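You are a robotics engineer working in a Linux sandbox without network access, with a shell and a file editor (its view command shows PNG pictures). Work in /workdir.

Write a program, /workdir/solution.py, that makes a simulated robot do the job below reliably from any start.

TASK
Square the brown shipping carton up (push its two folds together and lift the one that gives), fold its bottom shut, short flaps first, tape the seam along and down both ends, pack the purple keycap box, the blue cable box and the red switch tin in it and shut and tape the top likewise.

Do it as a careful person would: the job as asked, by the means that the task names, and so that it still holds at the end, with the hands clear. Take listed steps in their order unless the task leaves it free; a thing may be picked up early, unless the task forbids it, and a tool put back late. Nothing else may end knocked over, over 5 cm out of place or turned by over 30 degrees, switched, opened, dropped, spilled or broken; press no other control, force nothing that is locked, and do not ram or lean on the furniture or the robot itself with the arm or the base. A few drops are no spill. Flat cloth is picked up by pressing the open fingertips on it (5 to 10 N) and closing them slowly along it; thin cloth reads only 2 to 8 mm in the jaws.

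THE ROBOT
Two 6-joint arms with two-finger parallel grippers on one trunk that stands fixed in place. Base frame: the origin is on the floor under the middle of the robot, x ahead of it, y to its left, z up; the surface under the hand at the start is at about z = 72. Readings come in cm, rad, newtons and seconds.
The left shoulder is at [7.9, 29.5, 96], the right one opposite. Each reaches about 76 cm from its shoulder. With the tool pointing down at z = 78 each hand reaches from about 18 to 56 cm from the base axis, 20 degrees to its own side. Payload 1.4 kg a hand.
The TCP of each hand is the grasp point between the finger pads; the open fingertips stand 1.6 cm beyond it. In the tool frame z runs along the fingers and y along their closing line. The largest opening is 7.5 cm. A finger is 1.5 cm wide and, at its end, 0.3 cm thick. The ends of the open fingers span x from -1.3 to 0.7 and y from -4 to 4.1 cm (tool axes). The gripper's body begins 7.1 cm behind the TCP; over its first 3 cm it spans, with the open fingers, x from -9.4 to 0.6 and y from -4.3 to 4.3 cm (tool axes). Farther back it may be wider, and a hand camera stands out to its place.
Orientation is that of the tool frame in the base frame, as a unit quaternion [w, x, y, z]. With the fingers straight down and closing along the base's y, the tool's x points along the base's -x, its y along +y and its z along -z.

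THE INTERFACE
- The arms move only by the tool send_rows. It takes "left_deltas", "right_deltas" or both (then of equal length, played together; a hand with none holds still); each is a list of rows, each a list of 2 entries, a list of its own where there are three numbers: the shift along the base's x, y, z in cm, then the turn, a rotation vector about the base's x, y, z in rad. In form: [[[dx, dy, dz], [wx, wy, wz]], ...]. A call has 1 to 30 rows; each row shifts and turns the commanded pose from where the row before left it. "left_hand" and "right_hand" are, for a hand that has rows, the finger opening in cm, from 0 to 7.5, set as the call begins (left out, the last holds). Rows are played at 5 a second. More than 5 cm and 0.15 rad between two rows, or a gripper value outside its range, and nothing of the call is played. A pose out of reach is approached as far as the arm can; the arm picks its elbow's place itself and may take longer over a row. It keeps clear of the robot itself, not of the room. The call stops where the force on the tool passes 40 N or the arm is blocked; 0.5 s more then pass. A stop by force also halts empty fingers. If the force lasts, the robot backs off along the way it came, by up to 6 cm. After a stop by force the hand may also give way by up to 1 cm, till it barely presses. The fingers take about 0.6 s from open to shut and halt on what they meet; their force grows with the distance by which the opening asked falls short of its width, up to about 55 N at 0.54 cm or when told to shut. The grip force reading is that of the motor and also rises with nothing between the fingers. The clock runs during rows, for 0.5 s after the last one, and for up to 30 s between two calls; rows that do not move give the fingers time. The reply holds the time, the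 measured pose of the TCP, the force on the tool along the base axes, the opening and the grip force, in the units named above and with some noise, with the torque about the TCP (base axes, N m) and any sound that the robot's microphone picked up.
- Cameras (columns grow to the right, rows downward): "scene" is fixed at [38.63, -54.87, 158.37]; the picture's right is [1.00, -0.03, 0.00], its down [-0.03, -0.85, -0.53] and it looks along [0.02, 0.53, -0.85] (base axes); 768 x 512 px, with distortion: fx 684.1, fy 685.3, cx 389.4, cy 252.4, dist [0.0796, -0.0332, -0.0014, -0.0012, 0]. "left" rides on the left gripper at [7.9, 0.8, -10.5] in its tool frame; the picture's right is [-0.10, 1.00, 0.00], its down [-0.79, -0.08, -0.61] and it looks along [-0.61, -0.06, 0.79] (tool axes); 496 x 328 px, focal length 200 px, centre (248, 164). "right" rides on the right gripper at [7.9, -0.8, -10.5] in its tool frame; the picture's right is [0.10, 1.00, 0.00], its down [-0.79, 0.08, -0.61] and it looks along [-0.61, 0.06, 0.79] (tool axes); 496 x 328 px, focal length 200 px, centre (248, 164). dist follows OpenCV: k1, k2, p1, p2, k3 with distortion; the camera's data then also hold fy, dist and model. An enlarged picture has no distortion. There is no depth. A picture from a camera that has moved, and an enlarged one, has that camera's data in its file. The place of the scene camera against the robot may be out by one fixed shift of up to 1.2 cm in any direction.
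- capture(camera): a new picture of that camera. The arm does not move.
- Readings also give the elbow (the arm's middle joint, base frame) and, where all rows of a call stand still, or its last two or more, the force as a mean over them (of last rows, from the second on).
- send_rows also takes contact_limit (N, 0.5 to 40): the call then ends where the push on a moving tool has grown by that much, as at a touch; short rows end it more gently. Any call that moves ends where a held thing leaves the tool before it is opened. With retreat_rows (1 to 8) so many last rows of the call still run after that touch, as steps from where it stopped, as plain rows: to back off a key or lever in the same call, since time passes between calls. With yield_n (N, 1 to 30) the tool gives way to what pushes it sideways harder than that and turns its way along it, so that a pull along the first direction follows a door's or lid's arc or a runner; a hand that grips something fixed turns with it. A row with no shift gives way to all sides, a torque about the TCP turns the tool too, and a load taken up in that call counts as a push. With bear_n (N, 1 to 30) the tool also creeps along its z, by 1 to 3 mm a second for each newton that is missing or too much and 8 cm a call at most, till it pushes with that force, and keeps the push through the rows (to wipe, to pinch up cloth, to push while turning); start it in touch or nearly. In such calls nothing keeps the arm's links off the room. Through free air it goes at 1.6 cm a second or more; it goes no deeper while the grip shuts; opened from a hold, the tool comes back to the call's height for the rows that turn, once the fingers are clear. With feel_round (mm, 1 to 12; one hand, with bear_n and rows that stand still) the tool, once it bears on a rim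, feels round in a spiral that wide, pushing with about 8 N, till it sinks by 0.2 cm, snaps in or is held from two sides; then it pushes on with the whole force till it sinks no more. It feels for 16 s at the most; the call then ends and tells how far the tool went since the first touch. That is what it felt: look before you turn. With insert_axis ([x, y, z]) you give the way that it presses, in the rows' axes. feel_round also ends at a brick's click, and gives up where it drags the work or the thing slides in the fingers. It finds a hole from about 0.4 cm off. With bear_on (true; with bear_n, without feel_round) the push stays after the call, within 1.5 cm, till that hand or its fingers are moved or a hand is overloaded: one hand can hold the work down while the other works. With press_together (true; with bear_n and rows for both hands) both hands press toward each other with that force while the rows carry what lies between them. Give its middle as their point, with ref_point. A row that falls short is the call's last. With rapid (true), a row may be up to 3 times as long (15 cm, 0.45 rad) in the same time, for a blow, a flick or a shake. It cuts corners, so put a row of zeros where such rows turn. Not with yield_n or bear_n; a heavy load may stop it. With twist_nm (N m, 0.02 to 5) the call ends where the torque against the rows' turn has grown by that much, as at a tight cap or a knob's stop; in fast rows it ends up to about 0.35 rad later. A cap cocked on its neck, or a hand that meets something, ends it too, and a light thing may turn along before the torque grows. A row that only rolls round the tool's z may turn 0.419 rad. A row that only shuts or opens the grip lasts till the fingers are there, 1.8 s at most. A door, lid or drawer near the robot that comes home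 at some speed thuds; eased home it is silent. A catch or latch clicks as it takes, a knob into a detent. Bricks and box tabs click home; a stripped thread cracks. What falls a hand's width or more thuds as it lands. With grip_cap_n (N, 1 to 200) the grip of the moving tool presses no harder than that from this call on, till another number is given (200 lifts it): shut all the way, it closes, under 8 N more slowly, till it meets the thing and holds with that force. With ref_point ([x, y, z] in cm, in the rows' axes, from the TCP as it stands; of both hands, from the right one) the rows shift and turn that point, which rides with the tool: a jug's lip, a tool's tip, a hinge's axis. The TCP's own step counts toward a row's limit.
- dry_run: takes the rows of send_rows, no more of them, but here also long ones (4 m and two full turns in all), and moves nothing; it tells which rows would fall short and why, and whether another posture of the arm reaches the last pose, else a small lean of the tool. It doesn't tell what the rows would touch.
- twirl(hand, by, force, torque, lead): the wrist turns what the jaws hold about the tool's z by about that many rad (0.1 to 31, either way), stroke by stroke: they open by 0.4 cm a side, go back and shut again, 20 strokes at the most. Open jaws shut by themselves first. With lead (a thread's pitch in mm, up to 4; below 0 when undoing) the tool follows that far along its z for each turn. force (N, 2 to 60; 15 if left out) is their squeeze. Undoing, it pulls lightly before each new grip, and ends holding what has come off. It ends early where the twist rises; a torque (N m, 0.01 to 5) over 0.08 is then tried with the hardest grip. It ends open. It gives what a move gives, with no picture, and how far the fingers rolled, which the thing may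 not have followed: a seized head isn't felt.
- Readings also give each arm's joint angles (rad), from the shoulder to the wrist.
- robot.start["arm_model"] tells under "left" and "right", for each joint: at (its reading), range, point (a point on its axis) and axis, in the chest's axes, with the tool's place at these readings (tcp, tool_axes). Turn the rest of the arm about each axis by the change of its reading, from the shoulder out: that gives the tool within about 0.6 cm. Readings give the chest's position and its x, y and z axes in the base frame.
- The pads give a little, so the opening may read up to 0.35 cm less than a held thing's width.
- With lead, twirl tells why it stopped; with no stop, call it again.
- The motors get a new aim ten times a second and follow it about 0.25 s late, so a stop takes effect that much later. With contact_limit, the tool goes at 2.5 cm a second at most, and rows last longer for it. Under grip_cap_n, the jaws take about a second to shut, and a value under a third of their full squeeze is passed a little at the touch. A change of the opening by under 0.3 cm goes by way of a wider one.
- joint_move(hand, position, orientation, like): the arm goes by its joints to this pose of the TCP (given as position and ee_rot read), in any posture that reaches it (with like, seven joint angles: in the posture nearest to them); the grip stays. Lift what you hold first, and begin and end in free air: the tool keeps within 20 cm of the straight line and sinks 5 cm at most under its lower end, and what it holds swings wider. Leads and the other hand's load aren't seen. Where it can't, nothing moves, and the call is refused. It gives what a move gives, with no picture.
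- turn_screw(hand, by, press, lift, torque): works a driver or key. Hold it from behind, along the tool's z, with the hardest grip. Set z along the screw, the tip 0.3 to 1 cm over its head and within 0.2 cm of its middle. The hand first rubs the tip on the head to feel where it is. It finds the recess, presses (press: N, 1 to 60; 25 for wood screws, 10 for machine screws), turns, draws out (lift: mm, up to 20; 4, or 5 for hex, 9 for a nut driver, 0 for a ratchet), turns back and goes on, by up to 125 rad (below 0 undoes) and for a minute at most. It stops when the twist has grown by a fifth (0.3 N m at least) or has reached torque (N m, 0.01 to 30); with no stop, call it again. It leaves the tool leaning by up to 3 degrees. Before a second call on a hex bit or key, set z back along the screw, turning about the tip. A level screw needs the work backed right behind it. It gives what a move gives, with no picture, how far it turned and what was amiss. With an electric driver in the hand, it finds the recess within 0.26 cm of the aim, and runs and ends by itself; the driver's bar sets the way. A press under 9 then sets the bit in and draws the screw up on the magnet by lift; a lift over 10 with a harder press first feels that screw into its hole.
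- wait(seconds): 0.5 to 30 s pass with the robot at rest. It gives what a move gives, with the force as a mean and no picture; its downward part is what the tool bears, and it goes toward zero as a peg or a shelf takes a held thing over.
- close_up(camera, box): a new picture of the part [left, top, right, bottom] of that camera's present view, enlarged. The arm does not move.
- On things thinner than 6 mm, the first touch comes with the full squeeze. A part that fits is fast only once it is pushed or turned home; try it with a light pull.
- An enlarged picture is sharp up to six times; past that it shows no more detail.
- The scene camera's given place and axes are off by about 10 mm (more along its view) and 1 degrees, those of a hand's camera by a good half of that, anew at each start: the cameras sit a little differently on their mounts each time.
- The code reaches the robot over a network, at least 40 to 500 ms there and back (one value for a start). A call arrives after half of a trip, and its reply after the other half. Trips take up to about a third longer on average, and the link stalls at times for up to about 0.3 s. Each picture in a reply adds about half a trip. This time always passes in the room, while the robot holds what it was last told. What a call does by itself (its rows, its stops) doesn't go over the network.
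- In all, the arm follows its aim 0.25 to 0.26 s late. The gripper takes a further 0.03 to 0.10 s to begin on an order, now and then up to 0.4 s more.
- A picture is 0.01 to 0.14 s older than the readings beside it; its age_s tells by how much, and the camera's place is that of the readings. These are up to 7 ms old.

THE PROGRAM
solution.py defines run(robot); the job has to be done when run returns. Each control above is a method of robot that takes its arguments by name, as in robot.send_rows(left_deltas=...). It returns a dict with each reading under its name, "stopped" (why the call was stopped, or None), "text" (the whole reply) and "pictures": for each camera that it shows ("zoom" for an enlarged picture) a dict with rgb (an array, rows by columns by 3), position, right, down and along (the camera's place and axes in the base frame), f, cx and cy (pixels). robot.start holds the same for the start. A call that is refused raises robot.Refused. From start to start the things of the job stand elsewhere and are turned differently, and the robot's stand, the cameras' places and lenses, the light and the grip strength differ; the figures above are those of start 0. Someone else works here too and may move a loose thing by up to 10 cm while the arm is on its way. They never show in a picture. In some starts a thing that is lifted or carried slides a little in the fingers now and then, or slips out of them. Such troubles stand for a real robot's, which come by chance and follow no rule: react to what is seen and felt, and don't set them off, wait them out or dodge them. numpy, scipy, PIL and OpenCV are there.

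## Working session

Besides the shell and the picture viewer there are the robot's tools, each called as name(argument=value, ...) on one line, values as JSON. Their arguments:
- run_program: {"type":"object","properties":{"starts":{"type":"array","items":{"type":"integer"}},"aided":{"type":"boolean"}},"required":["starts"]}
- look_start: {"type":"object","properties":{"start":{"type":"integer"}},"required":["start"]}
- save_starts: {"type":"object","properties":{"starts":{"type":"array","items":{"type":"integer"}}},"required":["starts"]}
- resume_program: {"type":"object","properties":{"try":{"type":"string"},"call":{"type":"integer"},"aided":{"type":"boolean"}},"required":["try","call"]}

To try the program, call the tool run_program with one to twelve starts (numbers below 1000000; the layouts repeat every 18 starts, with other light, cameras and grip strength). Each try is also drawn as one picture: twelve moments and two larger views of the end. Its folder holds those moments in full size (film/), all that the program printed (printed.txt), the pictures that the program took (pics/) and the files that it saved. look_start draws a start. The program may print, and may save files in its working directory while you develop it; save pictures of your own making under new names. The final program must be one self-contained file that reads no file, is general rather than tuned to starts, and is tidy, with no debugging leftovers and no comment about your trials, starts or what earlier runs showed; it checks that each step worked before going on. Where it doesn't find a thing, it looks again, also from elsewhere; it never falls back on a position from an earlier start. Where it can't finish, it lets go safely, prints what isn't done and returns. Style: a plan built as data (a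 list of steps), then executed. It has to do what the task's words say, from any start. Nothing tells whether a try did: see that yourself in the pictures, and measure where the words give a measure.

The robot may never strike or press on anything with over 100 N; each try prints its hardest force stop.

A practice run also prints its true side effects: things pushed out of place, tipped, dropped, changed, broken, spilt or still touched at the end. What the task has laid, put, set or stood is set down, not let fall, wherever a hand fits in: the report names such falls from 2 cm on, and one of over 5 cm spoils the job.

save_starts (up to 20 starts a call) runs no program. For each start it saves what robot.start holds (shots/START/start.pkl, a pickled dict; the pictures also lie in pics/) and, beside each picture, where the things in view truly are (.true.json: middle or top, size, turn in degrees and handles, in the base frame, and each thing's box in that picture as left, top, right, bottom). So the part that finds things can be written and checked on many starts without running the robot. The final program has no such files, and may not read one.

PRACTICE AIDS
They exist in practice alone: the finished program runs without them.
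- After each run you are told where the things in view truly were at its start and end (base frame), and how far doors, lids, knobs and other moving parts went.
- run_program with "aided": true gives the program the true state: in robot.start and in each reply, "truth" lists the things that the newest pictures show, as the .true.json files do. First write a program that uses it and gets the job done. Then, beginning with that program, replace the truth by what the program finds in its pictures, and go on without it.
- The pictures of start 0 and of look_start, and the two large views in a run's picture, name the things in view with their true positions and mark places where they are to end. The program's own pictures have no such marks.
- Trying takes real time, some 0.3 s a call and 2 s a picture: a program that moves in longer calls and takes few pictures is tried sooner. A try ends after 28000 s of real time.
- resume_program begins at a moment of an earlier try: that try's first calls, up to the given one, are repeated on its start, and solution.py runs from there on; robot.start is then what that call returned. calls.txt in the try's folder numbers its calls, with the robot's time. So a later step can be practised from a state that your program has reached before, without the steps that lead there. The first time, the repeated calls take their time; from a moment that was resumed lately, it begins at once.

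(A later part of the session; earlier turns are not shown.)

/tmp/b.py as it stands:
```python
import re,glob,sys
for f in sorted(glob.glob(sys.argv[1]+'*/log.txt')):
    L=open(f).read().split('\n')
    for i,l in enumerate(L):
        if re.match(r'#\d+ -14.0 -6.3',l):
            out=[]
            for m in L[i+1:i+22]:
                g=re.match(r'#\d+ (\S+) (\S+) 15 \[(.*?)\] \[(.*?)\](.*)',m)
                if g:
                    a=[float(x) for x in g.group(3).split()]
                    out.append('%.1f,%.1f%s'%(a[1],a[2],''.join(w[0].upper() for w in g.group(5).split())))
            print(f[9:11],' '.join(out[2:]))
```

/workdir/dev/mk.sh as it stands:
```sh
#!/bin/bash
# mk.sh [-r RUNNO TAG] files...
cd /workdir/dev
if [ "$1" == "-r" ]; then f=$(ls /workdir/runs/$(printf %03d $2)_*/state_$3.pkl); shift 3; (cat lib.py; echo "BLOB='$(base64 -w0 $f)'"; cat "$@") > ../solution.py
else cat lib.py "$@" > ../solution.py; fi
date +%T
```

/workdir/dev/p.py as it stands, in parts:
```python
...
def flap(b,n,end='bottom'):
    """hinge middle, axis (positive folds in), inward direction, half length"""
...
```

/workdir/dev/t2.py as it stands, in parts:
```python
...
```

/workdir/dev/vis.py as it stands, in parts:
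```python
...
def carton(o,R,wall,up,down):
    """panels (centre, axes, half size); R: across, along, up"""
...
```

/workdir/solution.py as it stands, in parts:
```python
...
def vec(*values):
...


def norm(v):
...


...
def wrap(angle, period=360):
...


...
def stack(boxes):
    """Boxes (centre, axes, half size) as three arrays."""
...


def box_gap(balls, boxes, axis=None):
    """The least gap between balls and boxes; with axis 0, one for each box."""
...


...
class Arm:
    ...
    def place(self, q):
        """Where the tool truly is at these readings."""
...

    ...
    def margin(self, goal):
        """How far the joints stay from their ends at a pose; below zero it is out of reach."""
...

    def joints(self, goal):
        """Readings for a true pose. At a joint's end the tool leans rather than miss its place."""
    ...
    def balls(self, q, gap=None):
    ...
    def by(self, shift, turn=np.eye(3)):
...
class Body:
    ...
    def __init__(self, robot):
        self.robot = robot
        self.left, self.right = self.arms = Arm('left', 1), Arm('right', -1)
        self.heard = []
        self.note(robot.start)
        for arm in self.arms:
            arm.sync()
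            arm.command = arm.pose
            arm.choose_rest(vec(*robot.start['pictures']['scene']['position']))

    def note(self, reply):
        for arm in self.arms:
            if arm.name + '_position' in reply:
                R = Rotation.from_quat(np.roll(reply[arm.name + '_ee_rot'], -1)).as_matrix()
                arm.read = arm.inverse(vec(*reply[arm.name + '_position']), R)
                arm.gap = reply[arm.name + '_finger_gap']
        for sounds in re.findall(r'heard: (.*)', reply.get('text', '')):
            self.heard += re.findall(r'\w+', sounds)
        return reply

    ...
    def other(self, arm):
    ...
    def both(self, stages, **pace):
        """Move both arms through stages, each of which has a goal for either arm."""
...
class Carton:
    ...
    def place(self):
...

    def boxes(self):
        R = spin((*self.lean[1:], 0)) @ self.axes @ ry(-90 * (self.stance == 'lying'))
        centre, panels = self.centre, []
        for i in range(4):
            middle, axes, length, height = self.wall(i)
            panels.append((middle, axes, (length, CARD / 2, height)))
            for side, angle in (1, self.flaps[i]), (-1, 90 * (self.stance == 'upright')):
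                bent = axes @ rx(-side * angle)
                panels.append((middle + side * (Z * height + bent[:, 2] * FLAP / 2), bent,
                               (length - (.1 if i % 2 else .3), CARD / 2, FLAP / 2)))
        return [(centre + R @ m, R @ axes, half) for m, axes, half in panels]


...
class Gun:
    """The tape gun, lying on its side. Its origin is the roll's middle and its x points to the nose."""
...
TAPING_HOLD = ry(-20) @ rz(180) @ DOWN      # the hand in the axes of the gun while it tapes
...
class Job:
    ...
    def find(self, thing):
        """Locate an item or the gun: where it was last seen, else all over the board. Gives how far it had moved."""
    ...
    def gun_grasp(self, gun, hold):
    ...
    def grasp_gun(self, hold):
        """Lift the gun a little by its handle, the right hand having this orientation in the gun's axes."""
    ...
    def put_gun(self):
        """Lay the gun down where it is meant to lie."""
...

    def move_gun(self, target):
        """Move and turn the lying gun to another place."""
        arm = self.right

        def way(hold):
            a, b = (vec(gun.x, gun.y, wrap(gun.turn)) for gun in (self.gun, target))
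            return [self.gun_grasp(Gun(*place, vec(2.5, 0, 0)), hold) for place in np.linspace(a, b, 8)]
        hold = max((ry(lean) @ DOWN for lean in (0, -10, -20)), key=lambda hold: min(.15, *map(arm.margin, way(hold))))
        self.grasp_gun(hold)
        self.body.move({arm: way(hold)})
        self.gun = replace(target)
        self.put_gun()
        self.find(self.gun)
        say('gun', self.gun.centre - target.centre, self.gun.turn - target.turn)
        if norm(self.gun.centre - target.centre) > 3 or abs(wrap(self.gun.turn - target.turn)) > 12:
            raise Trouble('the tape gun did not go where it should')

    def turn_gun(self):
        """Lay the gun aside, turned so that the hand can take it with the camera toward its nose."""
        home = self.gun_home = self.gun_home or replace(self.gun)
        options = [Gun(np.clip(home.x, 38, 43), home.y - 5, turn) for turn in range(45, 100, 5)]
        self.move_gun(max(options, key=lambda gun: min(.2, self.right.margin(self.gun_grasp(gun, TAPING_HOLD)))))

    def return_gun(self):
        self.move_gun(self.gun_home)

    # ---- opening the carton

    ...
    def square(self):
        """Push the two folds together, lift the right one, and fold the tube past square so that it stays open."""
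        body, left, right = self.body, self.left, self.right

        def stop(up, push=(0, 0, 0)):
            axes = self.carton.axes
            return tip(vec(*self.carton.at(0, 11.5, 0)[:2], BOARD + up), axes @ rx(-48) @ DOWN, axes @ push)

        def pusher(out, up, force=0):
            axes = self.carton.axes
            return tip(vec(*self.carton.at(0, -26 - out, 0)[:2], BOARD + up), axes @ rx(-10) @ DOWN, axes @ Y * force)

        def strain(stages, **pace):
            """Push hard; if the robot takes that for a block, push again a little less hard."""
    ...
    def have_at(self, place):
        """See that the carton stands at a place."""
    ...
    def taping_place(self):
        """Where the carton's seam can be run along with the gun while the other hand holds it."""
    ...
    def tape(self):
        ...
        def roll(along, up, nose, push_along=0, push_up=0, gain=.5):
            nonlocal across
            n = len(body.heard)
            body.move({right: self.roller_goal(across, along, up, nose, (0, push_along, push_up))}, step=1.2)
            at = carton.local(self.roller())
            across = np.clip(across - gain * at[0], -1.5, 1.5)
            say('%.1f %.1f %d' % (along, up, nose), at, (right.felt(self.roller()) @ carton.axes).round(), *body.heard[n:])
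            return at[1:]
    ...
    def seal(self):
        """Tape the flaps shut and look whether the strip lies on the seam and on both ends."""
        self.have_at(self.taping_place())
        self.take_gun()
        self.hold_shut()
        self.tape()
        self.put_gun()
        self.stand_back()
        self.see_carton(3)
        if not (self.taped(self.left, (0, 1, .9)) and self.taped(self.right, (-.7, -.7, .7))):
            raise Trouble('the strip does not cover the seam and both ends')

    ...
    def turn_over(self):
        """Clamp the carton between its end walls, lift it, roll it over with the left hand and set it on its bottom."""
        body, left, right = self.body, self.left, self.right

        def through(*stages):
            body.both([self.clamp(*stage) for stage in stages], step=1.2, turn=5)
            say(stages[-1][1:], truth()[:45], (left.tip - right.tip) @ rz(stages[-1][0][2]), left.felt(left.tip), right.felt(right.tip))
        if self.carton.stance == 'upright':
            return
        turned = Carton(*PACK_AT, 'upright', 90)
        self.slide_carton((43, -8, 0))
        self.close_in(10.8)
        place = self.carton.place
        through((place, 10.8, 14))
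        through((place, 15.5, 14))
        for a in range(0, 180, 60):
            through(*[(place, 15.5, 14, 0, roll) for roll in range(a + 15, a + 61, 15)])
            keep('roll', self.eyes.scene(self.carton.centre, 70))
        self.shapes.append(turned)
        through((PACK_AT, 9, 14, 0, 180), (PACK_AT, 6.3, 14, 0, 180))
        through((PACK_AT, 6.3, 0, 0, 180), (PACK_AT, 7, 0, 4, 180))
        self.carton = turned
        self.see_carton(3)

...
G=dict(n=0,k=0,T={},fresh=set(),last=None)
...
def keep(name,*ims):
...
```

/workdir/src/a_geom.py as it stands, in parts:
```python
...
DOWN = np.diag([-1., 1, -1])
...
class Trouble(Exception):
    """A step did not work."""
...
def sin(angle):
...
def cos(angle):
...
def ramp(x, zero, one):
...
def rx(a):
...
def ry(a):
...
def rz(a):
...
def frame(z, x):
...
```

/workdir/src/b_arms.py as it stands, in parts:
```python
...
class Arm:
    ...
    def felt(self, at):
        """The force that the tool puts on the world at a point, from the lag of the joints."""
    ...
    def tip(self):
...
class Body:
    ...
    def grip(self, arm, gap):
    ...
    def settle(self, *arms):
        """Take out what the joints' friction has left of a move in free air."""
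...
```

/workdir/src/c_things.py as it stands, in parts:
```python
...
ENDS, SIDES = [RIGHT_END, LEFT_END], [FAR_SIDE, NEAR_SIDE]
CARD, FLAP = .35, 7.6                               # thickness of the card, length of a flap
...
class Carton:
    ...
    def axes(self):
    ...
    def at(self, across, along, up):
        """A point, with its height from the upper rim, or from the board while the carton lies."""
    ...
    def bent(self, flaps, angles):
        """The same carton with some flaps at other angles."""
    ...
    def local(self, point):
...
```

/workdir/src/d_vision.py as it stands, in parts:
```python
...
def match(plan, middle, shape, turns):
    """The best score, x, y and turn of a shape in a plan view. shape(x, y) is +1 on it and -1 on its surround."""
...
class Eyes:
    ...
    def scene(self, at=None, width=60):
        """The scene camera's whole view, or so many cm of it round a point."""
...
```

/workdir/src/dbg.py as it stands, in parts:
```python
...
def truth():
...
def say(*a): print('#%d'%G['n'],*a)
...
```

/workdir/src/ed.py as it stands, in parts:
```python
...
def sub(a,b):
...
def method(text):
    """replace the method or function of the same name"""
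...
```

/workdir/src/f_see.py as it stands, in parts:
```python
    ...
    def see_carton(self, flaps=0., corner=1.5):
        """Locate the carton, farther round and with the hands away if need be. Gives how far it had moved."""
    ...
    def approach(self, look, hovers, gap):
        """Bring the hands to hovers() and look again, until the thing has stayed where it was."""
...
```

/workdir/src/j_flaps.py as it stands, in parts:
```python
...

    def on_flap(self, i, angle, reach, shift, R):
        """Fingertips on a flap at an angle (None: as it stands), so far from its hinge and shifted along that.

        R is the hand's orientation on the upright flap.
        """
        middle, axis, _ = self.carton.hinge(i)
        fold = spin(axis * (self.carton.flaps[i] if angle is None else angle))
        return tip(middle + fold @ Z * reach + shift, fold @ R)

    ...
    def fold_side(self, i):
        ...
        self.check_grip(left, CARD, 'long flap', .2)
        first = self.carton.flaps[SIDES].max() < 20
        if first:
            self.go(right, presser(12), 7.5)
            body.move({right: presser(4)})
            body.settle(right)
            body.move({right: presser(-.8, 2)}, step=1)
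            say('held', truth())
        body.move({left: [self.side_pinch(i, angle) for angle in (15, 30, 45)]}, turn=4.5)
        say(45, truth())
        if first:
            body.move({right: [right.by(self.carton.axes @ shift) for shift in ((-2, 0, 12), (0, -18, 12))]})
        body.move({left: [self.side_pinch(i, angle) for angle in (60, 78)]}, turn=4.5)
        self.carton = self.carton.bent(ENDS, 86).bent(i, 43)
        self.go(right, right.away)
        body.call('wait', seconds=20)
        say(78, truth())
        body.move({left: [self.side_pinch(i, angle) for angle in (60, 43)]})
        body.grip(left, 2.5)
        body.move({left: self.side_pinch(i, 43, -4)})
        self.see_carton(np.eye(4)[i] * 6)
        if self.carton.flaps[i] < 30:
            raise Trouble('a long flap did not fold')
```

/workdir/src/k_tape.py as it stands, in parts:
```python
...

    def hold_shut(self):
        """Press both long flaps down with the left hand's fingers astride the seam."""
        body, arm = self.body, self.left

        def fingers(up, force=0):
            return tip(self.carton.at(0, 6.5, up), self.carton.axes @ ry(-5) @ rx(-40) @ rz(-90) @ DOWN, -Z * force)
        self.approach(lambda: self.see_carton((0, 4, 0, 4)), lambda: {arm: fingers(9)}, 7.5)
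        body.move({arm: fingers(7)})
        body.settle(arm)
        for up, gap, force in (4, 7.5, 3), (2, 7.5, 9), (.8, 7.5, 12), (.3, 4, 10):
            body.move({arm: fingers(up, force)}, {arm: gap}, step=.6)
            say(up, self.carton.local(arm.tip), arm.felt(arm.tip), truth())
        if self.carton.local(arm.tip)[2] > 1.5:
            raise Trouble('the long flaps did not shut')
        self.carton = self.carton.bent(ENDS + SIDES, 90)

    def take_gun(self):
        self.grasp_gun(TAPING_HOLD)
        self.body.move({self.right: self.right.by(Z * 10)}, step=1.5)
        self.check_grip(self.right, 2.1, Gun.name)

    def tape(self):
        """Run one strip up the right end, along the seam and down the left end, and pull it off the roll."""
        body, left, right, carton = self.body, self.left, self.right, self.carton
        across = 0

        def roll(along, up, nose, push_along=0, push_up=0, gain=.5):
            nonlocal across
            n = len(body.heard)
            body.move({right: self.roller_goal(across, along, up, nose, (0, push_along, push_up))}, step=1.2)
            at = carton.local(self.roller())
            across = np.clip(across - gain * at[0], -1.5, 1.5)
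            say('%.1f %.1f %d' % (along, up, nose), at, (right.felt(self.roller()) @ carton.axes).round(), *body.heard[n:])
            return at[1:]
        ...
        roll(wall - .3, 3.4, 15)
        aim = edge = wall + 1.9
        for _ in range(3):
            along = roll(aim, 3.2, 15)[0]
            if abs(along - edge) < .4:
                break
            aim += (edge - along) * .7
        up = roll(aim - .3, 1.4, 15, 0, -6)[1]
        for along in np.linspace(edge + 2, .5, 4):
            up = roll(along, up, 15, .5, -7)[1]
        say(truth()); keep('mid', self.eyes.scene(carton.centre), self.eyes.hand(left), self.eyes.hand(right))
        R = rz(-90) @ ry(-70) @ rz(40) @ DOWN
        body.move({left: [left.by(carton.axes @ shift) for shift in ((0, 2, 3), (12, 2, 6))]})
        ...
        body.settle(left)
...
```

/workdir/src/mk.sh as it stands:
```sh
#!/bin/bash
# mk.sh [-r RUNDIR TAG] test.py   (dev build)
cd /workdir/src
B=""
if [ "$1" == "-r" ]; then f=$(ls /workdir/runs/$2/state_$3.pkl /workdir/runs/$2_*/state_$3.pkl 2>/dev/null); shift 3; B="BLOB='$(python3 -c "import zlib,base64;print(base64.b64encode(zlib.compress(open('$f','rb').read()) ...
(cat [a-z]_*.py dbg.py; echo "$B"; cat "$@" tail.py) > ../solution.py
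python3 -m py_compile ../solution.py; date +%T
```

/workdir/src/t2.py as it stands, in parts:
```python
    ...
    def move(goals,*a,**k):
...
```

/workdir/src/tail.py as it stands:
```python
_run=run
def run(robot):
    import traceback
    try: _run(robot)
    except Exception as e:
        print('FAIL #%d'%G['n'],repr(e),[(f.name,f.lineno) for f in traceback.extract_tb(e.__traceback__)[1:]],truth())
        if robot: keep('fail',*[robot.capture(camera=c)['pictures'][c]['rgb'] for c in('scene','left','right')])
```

View /workdir/tmp/s.png

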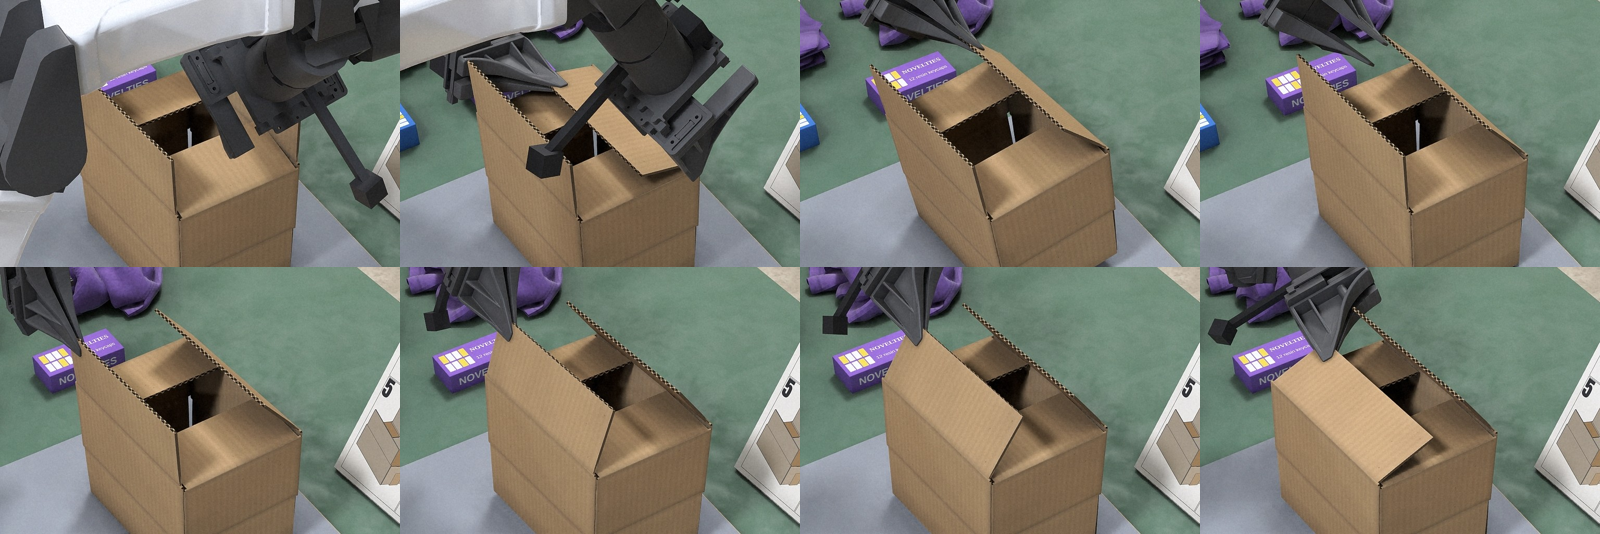

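```bash
cd /workdir; grep -n friction src/[c-m]_*.py; cat > /tmp/b2.py <<'E'
import re,glob,sys
for f in sorted(sum((glob.glob('/workdir/runs/'+a+'*/log.txt') for a in sys.argv[1:]),[])):
    L=open(f).read().split('\n'); o=[]
    for i,l in enumerate(L):
        if re.match(r'#\d+ 4 \[',l):
            r=[[float(x) for x in ' '.join(re.findall(r'\[(.*?)\]',m)[:2]).split()] for m in L[i:i+4] if re.match(r'#\d+ [\d.]+ \[',m)]
            o.append(' '.join('%4.1f/%4.1f'%(a[2],-a[5]) for a in r)+' x%.1f'%r[-1][0])
    print(f.split('/')[3][9:],' | '.join(o))
E
python3 /tmp/b2.py 062 066; sed -n '62,128p' src/e_job.py
```

```text
src/e_job.py:107:            lags = [arm.friction]
src/e_job.py:112:            arm.friction = np.clip(np.mean(lags, axis=0), .003, .03)
36  4.1/ 2.9  2.1/10.9  0.9/14.5  0.6/12.8 x-0.0 |  3.9/ 5.3  1.7/10.6  0.8/14.9  0.6/13.0 x-0.1
37  4.3/ 4.4  1.3/ 9.5  0.4/13.5  0.2/12.6 x0.1 |  3.9/ 4.2  1.6/10.7  0.5/14.0  0.3/12.5 x0.3
39  3.7/ 1.2  0.9/ 8.2 -0.1/12.6 -0.6/10.4 x-0.5 |  3.3/ 1.3 -0.3/ 8.1 -0.7/12.8 -0.8/12.6 x-1.5 |  3.7/ 4.3  1.2/ 9.3  0.2/13.2 -0.6/10.8 x-0.1 |  2.3/ 3.1 -0.5/ 7.6 -0.7/13.5 -0.9/13.9 x-1.9 |  2.1/ 3.4 -0.4/ 8.5 -0.6/14.8 -0.8/14.8 x-1.8
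40  3.7/ 1.8  1.4/ 9.4  0.3/13.0  0.0/11.5 x0.0 |  3.7/ 3.8  1.6/10.5  0.3/13.4  0.1/11.7 x0.2 |  2.3/ 2.4  0.1/ 8.9 -0.1/15.8 -0.2/15.5 x-2.1
41  4.2/ 1.7  1.3/ 8.8  0.1/12.1 -0.2/11.1 x0.4 |  2.4/ 1.5 -0.2/ 7.3 -0.4/12.7 -0.6/12.2 x-1.5 |  3.5/ 2.9  1.3/ 7.7  0.1/11.5 -0.2/10.0 x0.2 |  2.1/ 0.6 -0.2/ 7.5 -0.4/13.8 -0.5/14.0 x-2.0
42  3.9/ 1.8  1.6/ 9.8  0.3/13.0  0.1/11.7 x0.1 |  3.7/ 3.7  1.4/10.4  0.4/14.5  0.1/12.1 x0.1 |  2.0/ 2.8  0.3/10.3  0.1/14.9 -0.0/15.1 x-0.7
43 
44  3.9/ 2.5  1.5/10.6  0.2/14.0 -0.1/12.4 x0.2
46  3.9/ 2.5  1.5/ 9.5  0.5/13.3  0.4/11.7 x0.3 |  2.7/ 2.7  0.5/ 9.0  0.2/14.5  0.1/14.1 x-1.7 |  3.7/ 3.8  1.4/10.9  0.5/15.4  0.4/13.3 x0.4 |  2.1/ 2.1  0.5/10.1  0.2/15.8  0.1/16.0 x-1.8 |  2.0/ 2.3  0.5/10.5  0.2/15.7  0.1/16.0 x-1.9
47  4.1/ 3.0  1.8/10.3  0.4/13.7  0.2/13.1 x0.1
38  3.9/ 4.8  1.6/10.6  0.4/13.5  0.2/12.1 x0.3 |  3.9/ 4.9  1.5/ 9.7  0.4/13.5  0.2/12.8 x0.4
45  4.3/ 3.0  1.6/ 9.8  0.5/13.8  0.3/11.5 x-0.1 |  3.8/ 4.0  1.5/10.1  0.5/13.6  0.2/12.2 x0.2
48  4.0/ 1.8  1.6/ 8.9  0.5/12.3  0.3/10.3 x-0.0 |  3.9/ 1.5  1.6/ 7.7  0.5/11.4  0.2/ 8.9 x0.2
49  3.9/ 2.4  1.9/11.1  0.8/14.9  0.6/12.8 x-0.1 |  3.9/ 5.4  1.7/10.9  0.7/15.1  0.6/13.0 x0.2
50  3.9/ 3.3  1.5/10.8  0.3/14.7  0.1/12.7 x-0.2 |  3.8/ 5.3  1.5/11.1  0.5/15.1  0.1/12.9 x0.3
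51 
52  3.9/ 2.5  1.5/ 9.9  0.3/13.0  0.1/11.4 x0.1 |  3.7/ 4.6  1.3/11.4  0.4/15.7  0.1/13.3 x-0.2
53  3.9/ 3.1  1.3/10.1  0.3/13.2  0.1/12.0 x-0.0 |  3.8/ 4.3  1.5/10.3  0.4/13.7  0.1/12.8 x0.2
57  3.6/ 2.3  1.3/ 9.5  0.2/12.9  0.0/11.1 x0.1 |  2.9/ 0.5  0.0/ 8.3 -0.2/12.9 -0.4/12.7 x-1.4 |  2.3/-0.9 -0.0/ 7.4 -0.3/12.9 -0.4/12.4 x-1.4 |  3.7/ 2.9  1.5/ 8.3  0.4/12.4 -0.0/10.4 x0.3
61  4.6/ 3.4 -0.1/ 5.4 -0.3/10.4 -0.3/13.9 x2.2 |  2.8/ 1.3  0.5/ 9.4 -0.2/14.2 -0.4/12.0 x0.2 |  3.3/ 3.6  1.1/ 9.7 -0.1/14.2 -0.4/12.5 x0.5
62  4.1/ 3.4  1.0/ 9.3 -0.3/12.9 -0.5/10.8 x0.0 |  3.5/ 2.6  1.1/ 8.7  0.1/11.7 -0.4/10.1 x0.1
64  3.9/ 5.3  1.6/13.7  0.4/17.1  0.2/15.1 x-1.2 |  3.9/ 4.1  1.6/10.3  0.5/13.7  0.2/11.7 x-0.0
        for _ in range(min(count, len(options))):
            chosen.append(max(options, key=lambda q: np.linalg.slogdet(information + gain(q))[1]))
            information = information + gain(chosen[-1])
        return sorted(chosen, key=lambda q: q[5])

    def find_flat(self, picture):
        """The rough x, y and turn of the flat carton in a picture; failing that, the hands look as well."""
        pictures, middle = [picture], vec(42, -15, BOARD)
        for arm in None, *self.body.arms:
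            if arm:
                pictures.append(self.peer(arm, middle + Y * arm.sign * 10))
                self.go(arm, arm.away)
            self.eyes.learn_grey(pictures, middle)
            card = plan_view(pictures, 'card', middle, 60, BOARD + 1)
            score, *place = match(card, middle, rectangle(24.8, 36, 3), range(-60, 120, 3))
            if score > .5:
                return place
        raise Trouble('no flat carton in sight')

    def calibrate(self):
        """Find board and flat carton, and from many views of them the errors of joints and cameras."""
        body, eyes = self.body, self.eyes
        rest = {arm: arm.read for arm in body.arms}
        self.stand_back()
        pictures = [eyes.scene()]
        x, y, turn = self.find_flat(pictures[0])
        middle = vec(x, y, BOARD)
        plan = np.maximum(*(plan_view(pictures, tone, middle, 52, BOARD) for tone in ('board', 'card')))
        board = match(plan, middle, rectangle(44, 76, 5), range(-12, 13, 2))[1:]

        def model(x):
            self.carton = Carton(*(x[:2] + rz(x[2])[:2, 1] * 7.5), x[2])
            self.board, eyes.scene_error = x[3:6], x[6:12] + np.r_[eyes.overview.given[1][2] * x[12], 0, 0, 0]
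            for arm, errors in zip(body.arms, x[13:].reshape(2, 15)):
                arm.zero, arm.mount = np.radians(errors[:6]), errors[9:]
                arm.shift = errors[6:9] + Z * x[12] + arm.chain(rest[arm])[2][0] - arm.chain(rest[arm] + arm.zero)[2][0]
            return self.carton.boxes(), board_rim(*self.board), [eyes.true_pose(picture) for picture in fitted]
        guess = np.r_[x, y, turn, board, np.zeros(37)]
        arm_spread = [.6, .6, .8, 4, 1.7, .7] + [.4] * 3 + [.4, .4, .6, .5, .5, .5]
        spread = np.diag([2, 2, 3, 2.5, 3, 3, .9, .9, 1.3, .8, .8, .8, .3] + arm_spread * 2)
        fitted = pictures
        state = fit_edges(model, guess, spread, fitted)
        model(state.x)
        views = []
        for arm in body.arms:
            lags = [arm.friction]
            for q in self.viewpoints(arm, self.carton.centre, 8):
                self.body.travel(arm, arm.place(q), self.obstacles(BOARD + 9), 7.5)
                lags.append(arm.lag * arm.slip)
                views.append(eyes.hand(arm))
            arm.friction = np.clip(np.mean(lags, axis=0), .003, .03)
            self.go(arm, arm.away)
        eyes.learn_grey(views, vec(*self.board[:2], BOARD))
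        for picture in views:
            fitted = [picture]
            fit = fit_edges(model, state.x, state.spread * 1.15, fitted, spans=(36, 8), pitch=1.5)
            if fit.share > .6:
                state, pictures = fit, pictures + [picture]
        fitted = pictures
        fit = fit_edges(model, guess, spread, fitted, spans=(8, 6), start=state.x)
        model(fit.x)
        DEBUG_CAL(self, fit, pictures)
        if fit.share < .6 or min(sum(p.camera == arm.name for p in pictures) for arm in body.arms) < 4:
            raise Trouble('the cameras do not agree on where the carton lies')
        for arm in body.arms:
            arm.want = arm.place(arm.q)
```

```bash
cd /workdir/src; cat > /tmp/e.py <<'E'
from ed import *
sub("def on_flap(self, i, angle, reach, shift, R):","def on_flap(self, i, angle, reach, shift, R, press=0):")
sub("return tip(middle + fold @ Z * reach + shift, fold @ R)","return tip(middle + fold @ Z * reach + shift, fold @ R, -Z * press)")
method('''
    def side_pinch(self, i, angle, depth=3.2, press=0):
        """The left hand on the left end of a long flap."""
        along = self.carton.axes[:, 1]
        return self.on_flap(i, angle, 5, along * (10.2 - depth), frame(-Z * cos(79) - along * sin(79), -Z), press)
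''')
sub("[self.side_pinch(i, angle) for angle in (15, 30, 45)]","[self.side_pinch(i, angle, press=2.5) for angle in (15, 30, 45)]")
sub("[self.side_pinch(i, angle) for angle in (60, 78)]","[self.side_pinch(i, angle, press=2.5) for angle in (60, 80)]")
sub("""        body.move({left: [self.side_pinch(i, angle) for angle in (60, 43)]})
        body.grip(left, 2.5)
        body.move({left: self.side_pinch(i, 43, -4)})
""","""        body.move({left: [self.side_pinch(i, angle, press=2) for angle in (65, 50)]})
        say(50, truth())
        body.grip(left, 3)
        body.move({left: [self.side_pinch(i, 46, depth) for depth in (3, -4)]})
""")
method('''
    def hold_shut(self):
        """Press both long flaps down with the left hand's fingers astride the seam."""
        body, arm = self.body, self.left

        def fingers(up, force=0):
            far, near = sin(self.carton.flaps[SIDES])
            middle = self.carton.at((near - far) * FLAP / 2 * ramp(up, 1, 4), 6.5, up)
            return tip(middle, self.carton.axes @ ry(-5) @ rx(-40) @ rz(-90) @ DOWN, -Z * force)

        def press(up, gap, force):
            body.move({arm: fingers(up, force)}, {arm: gap}, step=.6)
            say(up, self.carton.local(arm.tip), arm.felt(arm.tip), truth())
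            return self.carton.local(arm.tip)[2]
        self.approach(lambda: self.see_carton((0, 4, 0, 4)), lambda: {arm: fingers(9)}, 7.5)
        body.move({arm: fingers(7)})
        body.settle(arm)
        press(4, 7.5, 3)
        spring = press(2, 7.5, 9) - press(.8, 7.5, 12)
        if spring < .45 and self.carton.flaps[SIDES].max() < 45:
            body.move({arm: [fingers(4), fingers(9)]}, step=1)
            raise Trouble('a finger missed its long flap')
        if press(.3, 4, 10) > 1.5:
            raise Trouble('the long flaps did not shut')
        self.carton = self.carton.bent(ENDS + SIDES, 90)
''')
sub("(0, push_along, push_up))}, step=1.2)","(0, push_along, push_up))}, step=.7)")
sub("for along in np.linspace(edge + 2, .5, 4):","for along in np.linspace(edge + 1, .5, 6):")
E
PYTHONPATH=.:$PYTHONPATH python3 /tmp/e.py; echo "def run(robot): steps(robot,10,12)" > t2.py; ./mk.sh -r 066_start61 9 t2.py
```

```text
09:34:51
```

resume_program(try="runs/066_start61", call=238, aided=true)

```text
start 61: the program ran to its end; ended at 811 s after 138 calls; force stops 0; side effects: none; picture: runs/071_start61/film.png
truly, at the start (base frame, cm): brown shipping carton middle [37.9, -19.7, 73.1], turned -90.0 degrees; purple keycap box middle [39.7, 6.3, 74.4], turned 39.0 degrees; brown shipping carton inside top [33.7, -19.7, 80.7], turned -90.0 degrees; blue cable box middle [58.0, 3.8, 74.7], turned 92.0 degrees; red switch tin middle [27.9, -3.6, 75.0], turned 162.0 degrees; brown shipping carton back bottom flap middle [29.2, -34.6, 74.0], turned to 0.0 degrees (shut 90.0, open 0.0); brown shipping carton back wall middle [37.8, -34.7, 74.0], turned to 178.0 degrees (shut 90.0, open 0.0); brown shipping carton right bottom flap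 middle [29.5, -37.7, 73.3], turned to -0.0 degrees (shut 90.0, open 0.0); brown shipping carton right wall middle [37.8, -37.7, 73.3], turned to 2.0 degrees (shut 90.0, open 0.0); packing board middle [40.9, -27.2, 72.4], turned -90.0 degrees; brown shipping carton front bottom flap middle [29.3, -19.7, 73.1], turned to 0.0 degrees (shut 90.0, open 0.0); brown shipping carton left bottom flap middle [29.7, -16.6, 73.7], turned to 0.0 degrees (shut 90.0, open 0.0); brown shipping carton left wall middle [37.9, -16.7, 73.7], turned to 2.0 degrees (shut 90.0, open 0.0); brown shipping carton back top flap middle [46.4, -34.8, 74.0], turned to 0.0 degrees (shut 90.0, open 0.0); brown shipping carton right top flap middle [46.0, -37.8, 73.3], turned to -0.0 degrees (shut 90.0, open 0.0); brown shipping carton front top flap middle [46.5, -19.8, 73.1], turned to 0.0 degrees (shut 90.0, open 0.0)
truly, at the end (base frame, cm): brown shipping carton middle [41.1, -21.3, 85.3], turned -45.0 degrees; purple keycap box middle [51.6, 23.3, 73.5], turned 0.0 degrees; brown shipping carton inside top [46.5, -15.8, 89.5], turned -45.0 degrees; blue cable box middle [33.4, 24.7, 73.8], turned 89.0 degrees; red switch tin middle [25.5, 23.3, 74.1], turned -109.0 degrees; folded purple t-shirt middle [34.5, 44.9, 75.1], turned -89.0 degrees; folded purple t-shirt middle [34.2, 45.3, 73.0], turned -91.0 degrees; folded blue shorts middle [32.1, -101.8, 72.7], turned -91.0 degrees; folded blue shorts middle [33.5, -102.0, 74.3], turned -89.0 degrees; red tape gun middle [40.3, -63.5, 75.8], turned 44.0 degrees
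truly, parts that move: brown shipping carton back bottom flap turns from 90 (shut) to 0 (open) degrees: 0 at the start, -1.4 to 90.3 on the way, 90.3 at the end; brown shipping carton back wall turns from 90 (shut) to 0 (open) degrees: 178 at the start, 90.1 to 178 on the way, 90.2 at the end; brown shipping carton right bottom flap turns from 90 (shut) to 0 (open) degrees: -0 at the start, -0 to 96.7 on the way, 89.9 at the end; brown shipping carton right wall turns from 90 (shut) to 0 (open) degrees: 2 at the start, 2 to 89.9 on the way, 89.8 at the end; brown shipping carton front bottom flap turns from 90 (shut) to 0 (open) degrees: 0 at the start, -2.5 to 90.3 on the way, 90.2 at the end; brown shipping carton left bottom flap turns from 90 (shut) to 0 (open) degrees: 0 at the start, 0 to 95.6 on the way, 89.9 at the end; brown shipping carton left wall turns from 90 (shut) to 0 (open) degrees: 2 at the start, 2 to 89.9 on the way, 89.8 at the end; brown shipping carton back top flap turns from 90 (shut) to 0 (open) degrees: 0 at the start, -1.8 to 2.8 on the way, 2.3 at the end
11:277 12:376 clock 810.7 T? [ 46.5 -15.9  85.3] 45 t90 w90? b 89? 90? 89? 90? t 0? 2? 0? 0?
```

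```bash
cd /workdir/runs; grep -E '^#[0-9]+ (45|78|50|4|2|0.8|0.3|taped|TROUBLE) [TlrE#\[]' 071_start61/log.txt | cut -c1-130; grep -B1 'SAVED 1[01]' 071_start61/log.txt | sed 's/.* T /T /'; python3 /tmp/b.py 071
```

```text
#252 45 T [45.2 -8.8 85.3] 4 t90 w91 b 96 42 95 -1 t 0 1 0 0
#256 78 T [45.6 -8.8 85.3] 4 t90 w91 b 89 78 88 -1 t 0 1 0 0
#257 50 T [45.6 -9.  85.3] 4 t90 w92 b 89 50 84 -1 t 0 1 0 0
#270 45 T [45.9 -9.5 85.4] 3 t90 w90 b 86 40 85 38 t 0 0 0 0
#272 78 T [44.9 -9.2 85.6] 3 t92 w91 b 88 40 89 74 t 0 -1 0 1
#273 50 T [44.7 -9.  85.4] 3 t91 w92 b 88 40 88 48 t 0 0 0 1
#311 4 [0.1 6.9 3.5] [-0.3  0.1 -0.6] T [ 46.2 -15.7  85.3] 45 t90 w90 b 86 45 87 50 t 0? 2 0 0
#312 2 [0.3 7.2 1. ] [ 0.2 -0.6 -8.2] T [ 46.  -15.8  85.3] 45 t90 w90 b 88 62 88 76 t 0? 1 0 2
#313 0.8 [ 0.3  7.2 -0.2] [  1.   -1.3 -12.5] T [ 46.  -15.8  85.3] 45 t90 w90 b 89 75 89 90 t 0? 1 0 2
#314 0.3 [ 0.3  7.1 -0.4] [  0.9  -1.6 -10.3] T [ 46.2 -15.7  85.3] 45 t90 w90 b 90 85 90 90 t 0? 2 0 1
#373 taped left [7.1 7.2 7.7 7.7 7.6 7.3 5.4 5.6]
#376 taped right [8.  8.  8.  7.9 7.5 3.4 3.3 3.2]
T [45.6 -8.9 85.3] 4 t90 w92 b 88 45 84 -1 t 0 1 0 0
#261 SAVED 10 1s
--
T [44.5 -9.  85.3] 3 t90 w92 b 88 40 88 43 t 0 1 0 1
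#277 SAVED 11 1s
61 -12.2,-3.4R -12.2,-0.7R -11.7,0.5 -12.7,1.7 -12.4,3.6 -10.1,2.7 -10.3,0.9R -9.3,0.8R -7.5,0.8R -5.6,0.8R -3.7,0.8R -1.8,0.8R 0.3,0.7R
```

```bash
cd /workdir/src; cat > /tmp/e.py <<'E'
from ed import *
sub("        self.heard = []\n","")
sub("""        for sounds in re.findall(r'heard: (.*)', reply.get('text', '')):
            self.heard += re.findall(r'\\w+', sounds)
""","")
sub("            n = len(body.heard)\n","")
sub("*body.heard[n:])","*re.findall(r'rip|snap', G['r']['text'].partition('heard:')[2].split('\\n')[0]))")
sub("""        for a in range(0, 180, 60):
            through(*[(place, 15.5, 14, 0, roll) for roll in range(a + 15, a + 61, 15)])
            keep('roll', self.eyes.scene(self.carton.centre, 70))
""","""        through(*[(place, 15.5, 14, 0, roll) for roll in range(15, 181, 15)])
""")
sub("""        body, left, right = self.body, self.left, self.right

        def through(*stages):
            body.both(""","""        def through(*stages):
            self.body.both(""")
sub("(left.tip - right.tip) @ rz(stages[-1][0][2]), left.felt(left.tip), right.felt(right.tip))","(self.left.tip - self.right.tip) @ rz(stages[-1][0][2]))")
method('''
    def move_gun(self, target):
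        """Move and turn the lying gun to another place."""
        arm = self.right

        def way(hold):
            start = self.gun.x, self.gun.y, target.turn + wrap(self.gun.turn - target.turn)
            places = np.linspace(start, (target.x, target.y, target.turn), 8)
            return [self.gun_grasp(Gun(*place, vec(2.5, 0, 0)), hold) for place in places]
        holds = [ry(lean) @ rz(flip) @ DOWN for flip in (0, 180) for lean in (0, -10, -20, 15)]
        hold = max(holds, key=lambda hold: min(.15, *map(arm.margin, way(hold))))
        self.grasp_gun(hold)
        free = all(box_gap(arm.balls(arm.joints(pose)), stack(self.carton.boxes())) > 0 for pose in way(hold))
        self.body.move({arm: way(hold) if free else arm.by(Z * 10)})
        self.gun = replace(target)
        self.put_gun()
        self.find(self.gun)
        say('gun', free, self.gun.centre - target.centre, self.gun.turn - target.turn)
        if not self.gun.near(target, 3, 12):
            raise Trouble('the tape gun did not go where it should')
''')
method('''
    def turn_gun(self):
        """Have the gun lie aside, turned so that the hand can take it with the camera toward its nose."""
        home = self.gun_home = self.gun_home or replace(self.gun)
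        options = [Gun(np.clip(home.x, 38, 43), home.y - 5, turn) for turn in range(45, 100, 5)]
        ready = max(options, key=lambda gun: min(.2, self.right.margin(self.gun_grasp(gun, TAPING_HOLD))))
        self.find(self.gun)
        if not self.gun.near(ready, 4.5, 16):
            self.move_gun(ready)
''')
sub('''    def boxes(self):
        """Its red parts''','''    def near(self, other, distance, angle):
        return norm(self.centre - other.centre) < distance and abs(wrap(self.turn - other.turn)) < angle

    def boxes(self):
        """Its red parts''')
sub("""        self.have_at(self.taping_place())
""","""        self.turn_gun()
        self.have_at(self.taping_place())
""")
E
PYTHONPATH=.:$PYTHONPATH python3 /tmp/e.py
cat > final.sh <<'E'
#!/bin/bash
# builds the clean solution.py
cd /workdir/src
cat [a-z]_*.py | grep -vE '^\s*(say|keep|st|DEBUG_[A-Z]+)\(' > ../solution.py
python3 -m py_compile ../solution.py
grep -nE '\b(say|keep|st|truth)\(|\bG\[|DEBUG' ../solution.py
python3 -m pyflakes ../solution.py 2>&1 | head; awk 'length>130' ../solution.py | wc -l; wc -l ../solution.py; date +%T
E
chmod +x final.sh; ./final.sh; grep -n "^def \|^class \|^[A-Z]" d_vision.py; grep -n "keep(\|say(\|DEBUG" d_vision.py; grep -h ' gun \[' ../runs/066*/log.txt | head -30 | cut -c1-60 | tr '\n' ';'
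```

```text
python3.13: No module named pyflakes
6
2008 ../solution.py
09:44:03
3:class Picture:
50:def cast(boxes, eye, rays):
64:INNER, OUTER, RIM = range(3)                        # an edge within a thing, against the background, of the board
67:def outline(picture, pose, boxes, pitch):
97:def edge_profiles(picture, tone, pixels, normals, kinds, span):
117:def search(slopes, profiles, offset, rng, tries=500):
136:def polish(slopes, profiles, offset, step):
152:class Fit:
159:def fit_edges(model, guess, spread, pictures, tone='card', spans=(40, 14, 7), pitch=1., start=None):
201:def plan_view(pictures, tone, middle, reach, height):
214:def match(plan, middle, shape, turns):
228:def rectangle(length, width, surround):
235:def gun_shape(x, y):
240:def blobs(plan, middle, area):
252:def nudged(pose, error):
257:class Eyes:
197:    DEBUG_FIT(pictures, draw(x), support, kinds)
#121 gun [1.6 0.9 0. ] 0.1661536278197815;#672 gun [0.1 0.5 0. ] -0.2354852957274005;#121 gun [ 1.1  0.7 -0. ] 1.2859799451364609;#720 gun [1.  0.5 0.1] 0.8444647300615786;#102 gun [0.7 0.4 0. ] 0.1138909131051733;#659 gun [0.9 0.6 0. ] -1.0124127281430608;#121 gun [1.  0.3 0. ] 0.37959298587858115;#694 gun [ 0.7 -0.   0. ] -0.4317225730921779;#124 gun [0.8 0.6 0. ] 0.3529432975097748;#747 gun [1.1 0.5 0.1] 0.042295141836758976;#151 gun [ 1.   0.9 -0. ] 0.4178689920692804;#130 gun [1.  0.6 0.1] -0.875158742637808;#764 gun [1.4 0.3 0.1] -1.0370678732074747;#122 gun [ 0.6  0.3 -0. ] 0.2300705605397937;#691 gun [0.7 0.3 0. ] 0.47177522555081275;#120 gun [0.3 1.3 0. ] -0.2953292654988289;#871 gun [1.7 0.5 0. ] -0.13832314349942987;#120 gun [1.  0.6 0. ] -1.1841743895119947;#759 gun [ 0.3 -0.1  0. ] -0.06919195396152134;#121 gun [0.9 1.  0. ] 0.3910037495639571;#697 gun [-0.4 -0.1 -0. ] 0.13850668811887656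;#107 gun [ 1.2  1.4 -0. ] 1.2745374081500955;#701 gun [1.7 0.2 0. ] 0.14495502839924423;
```

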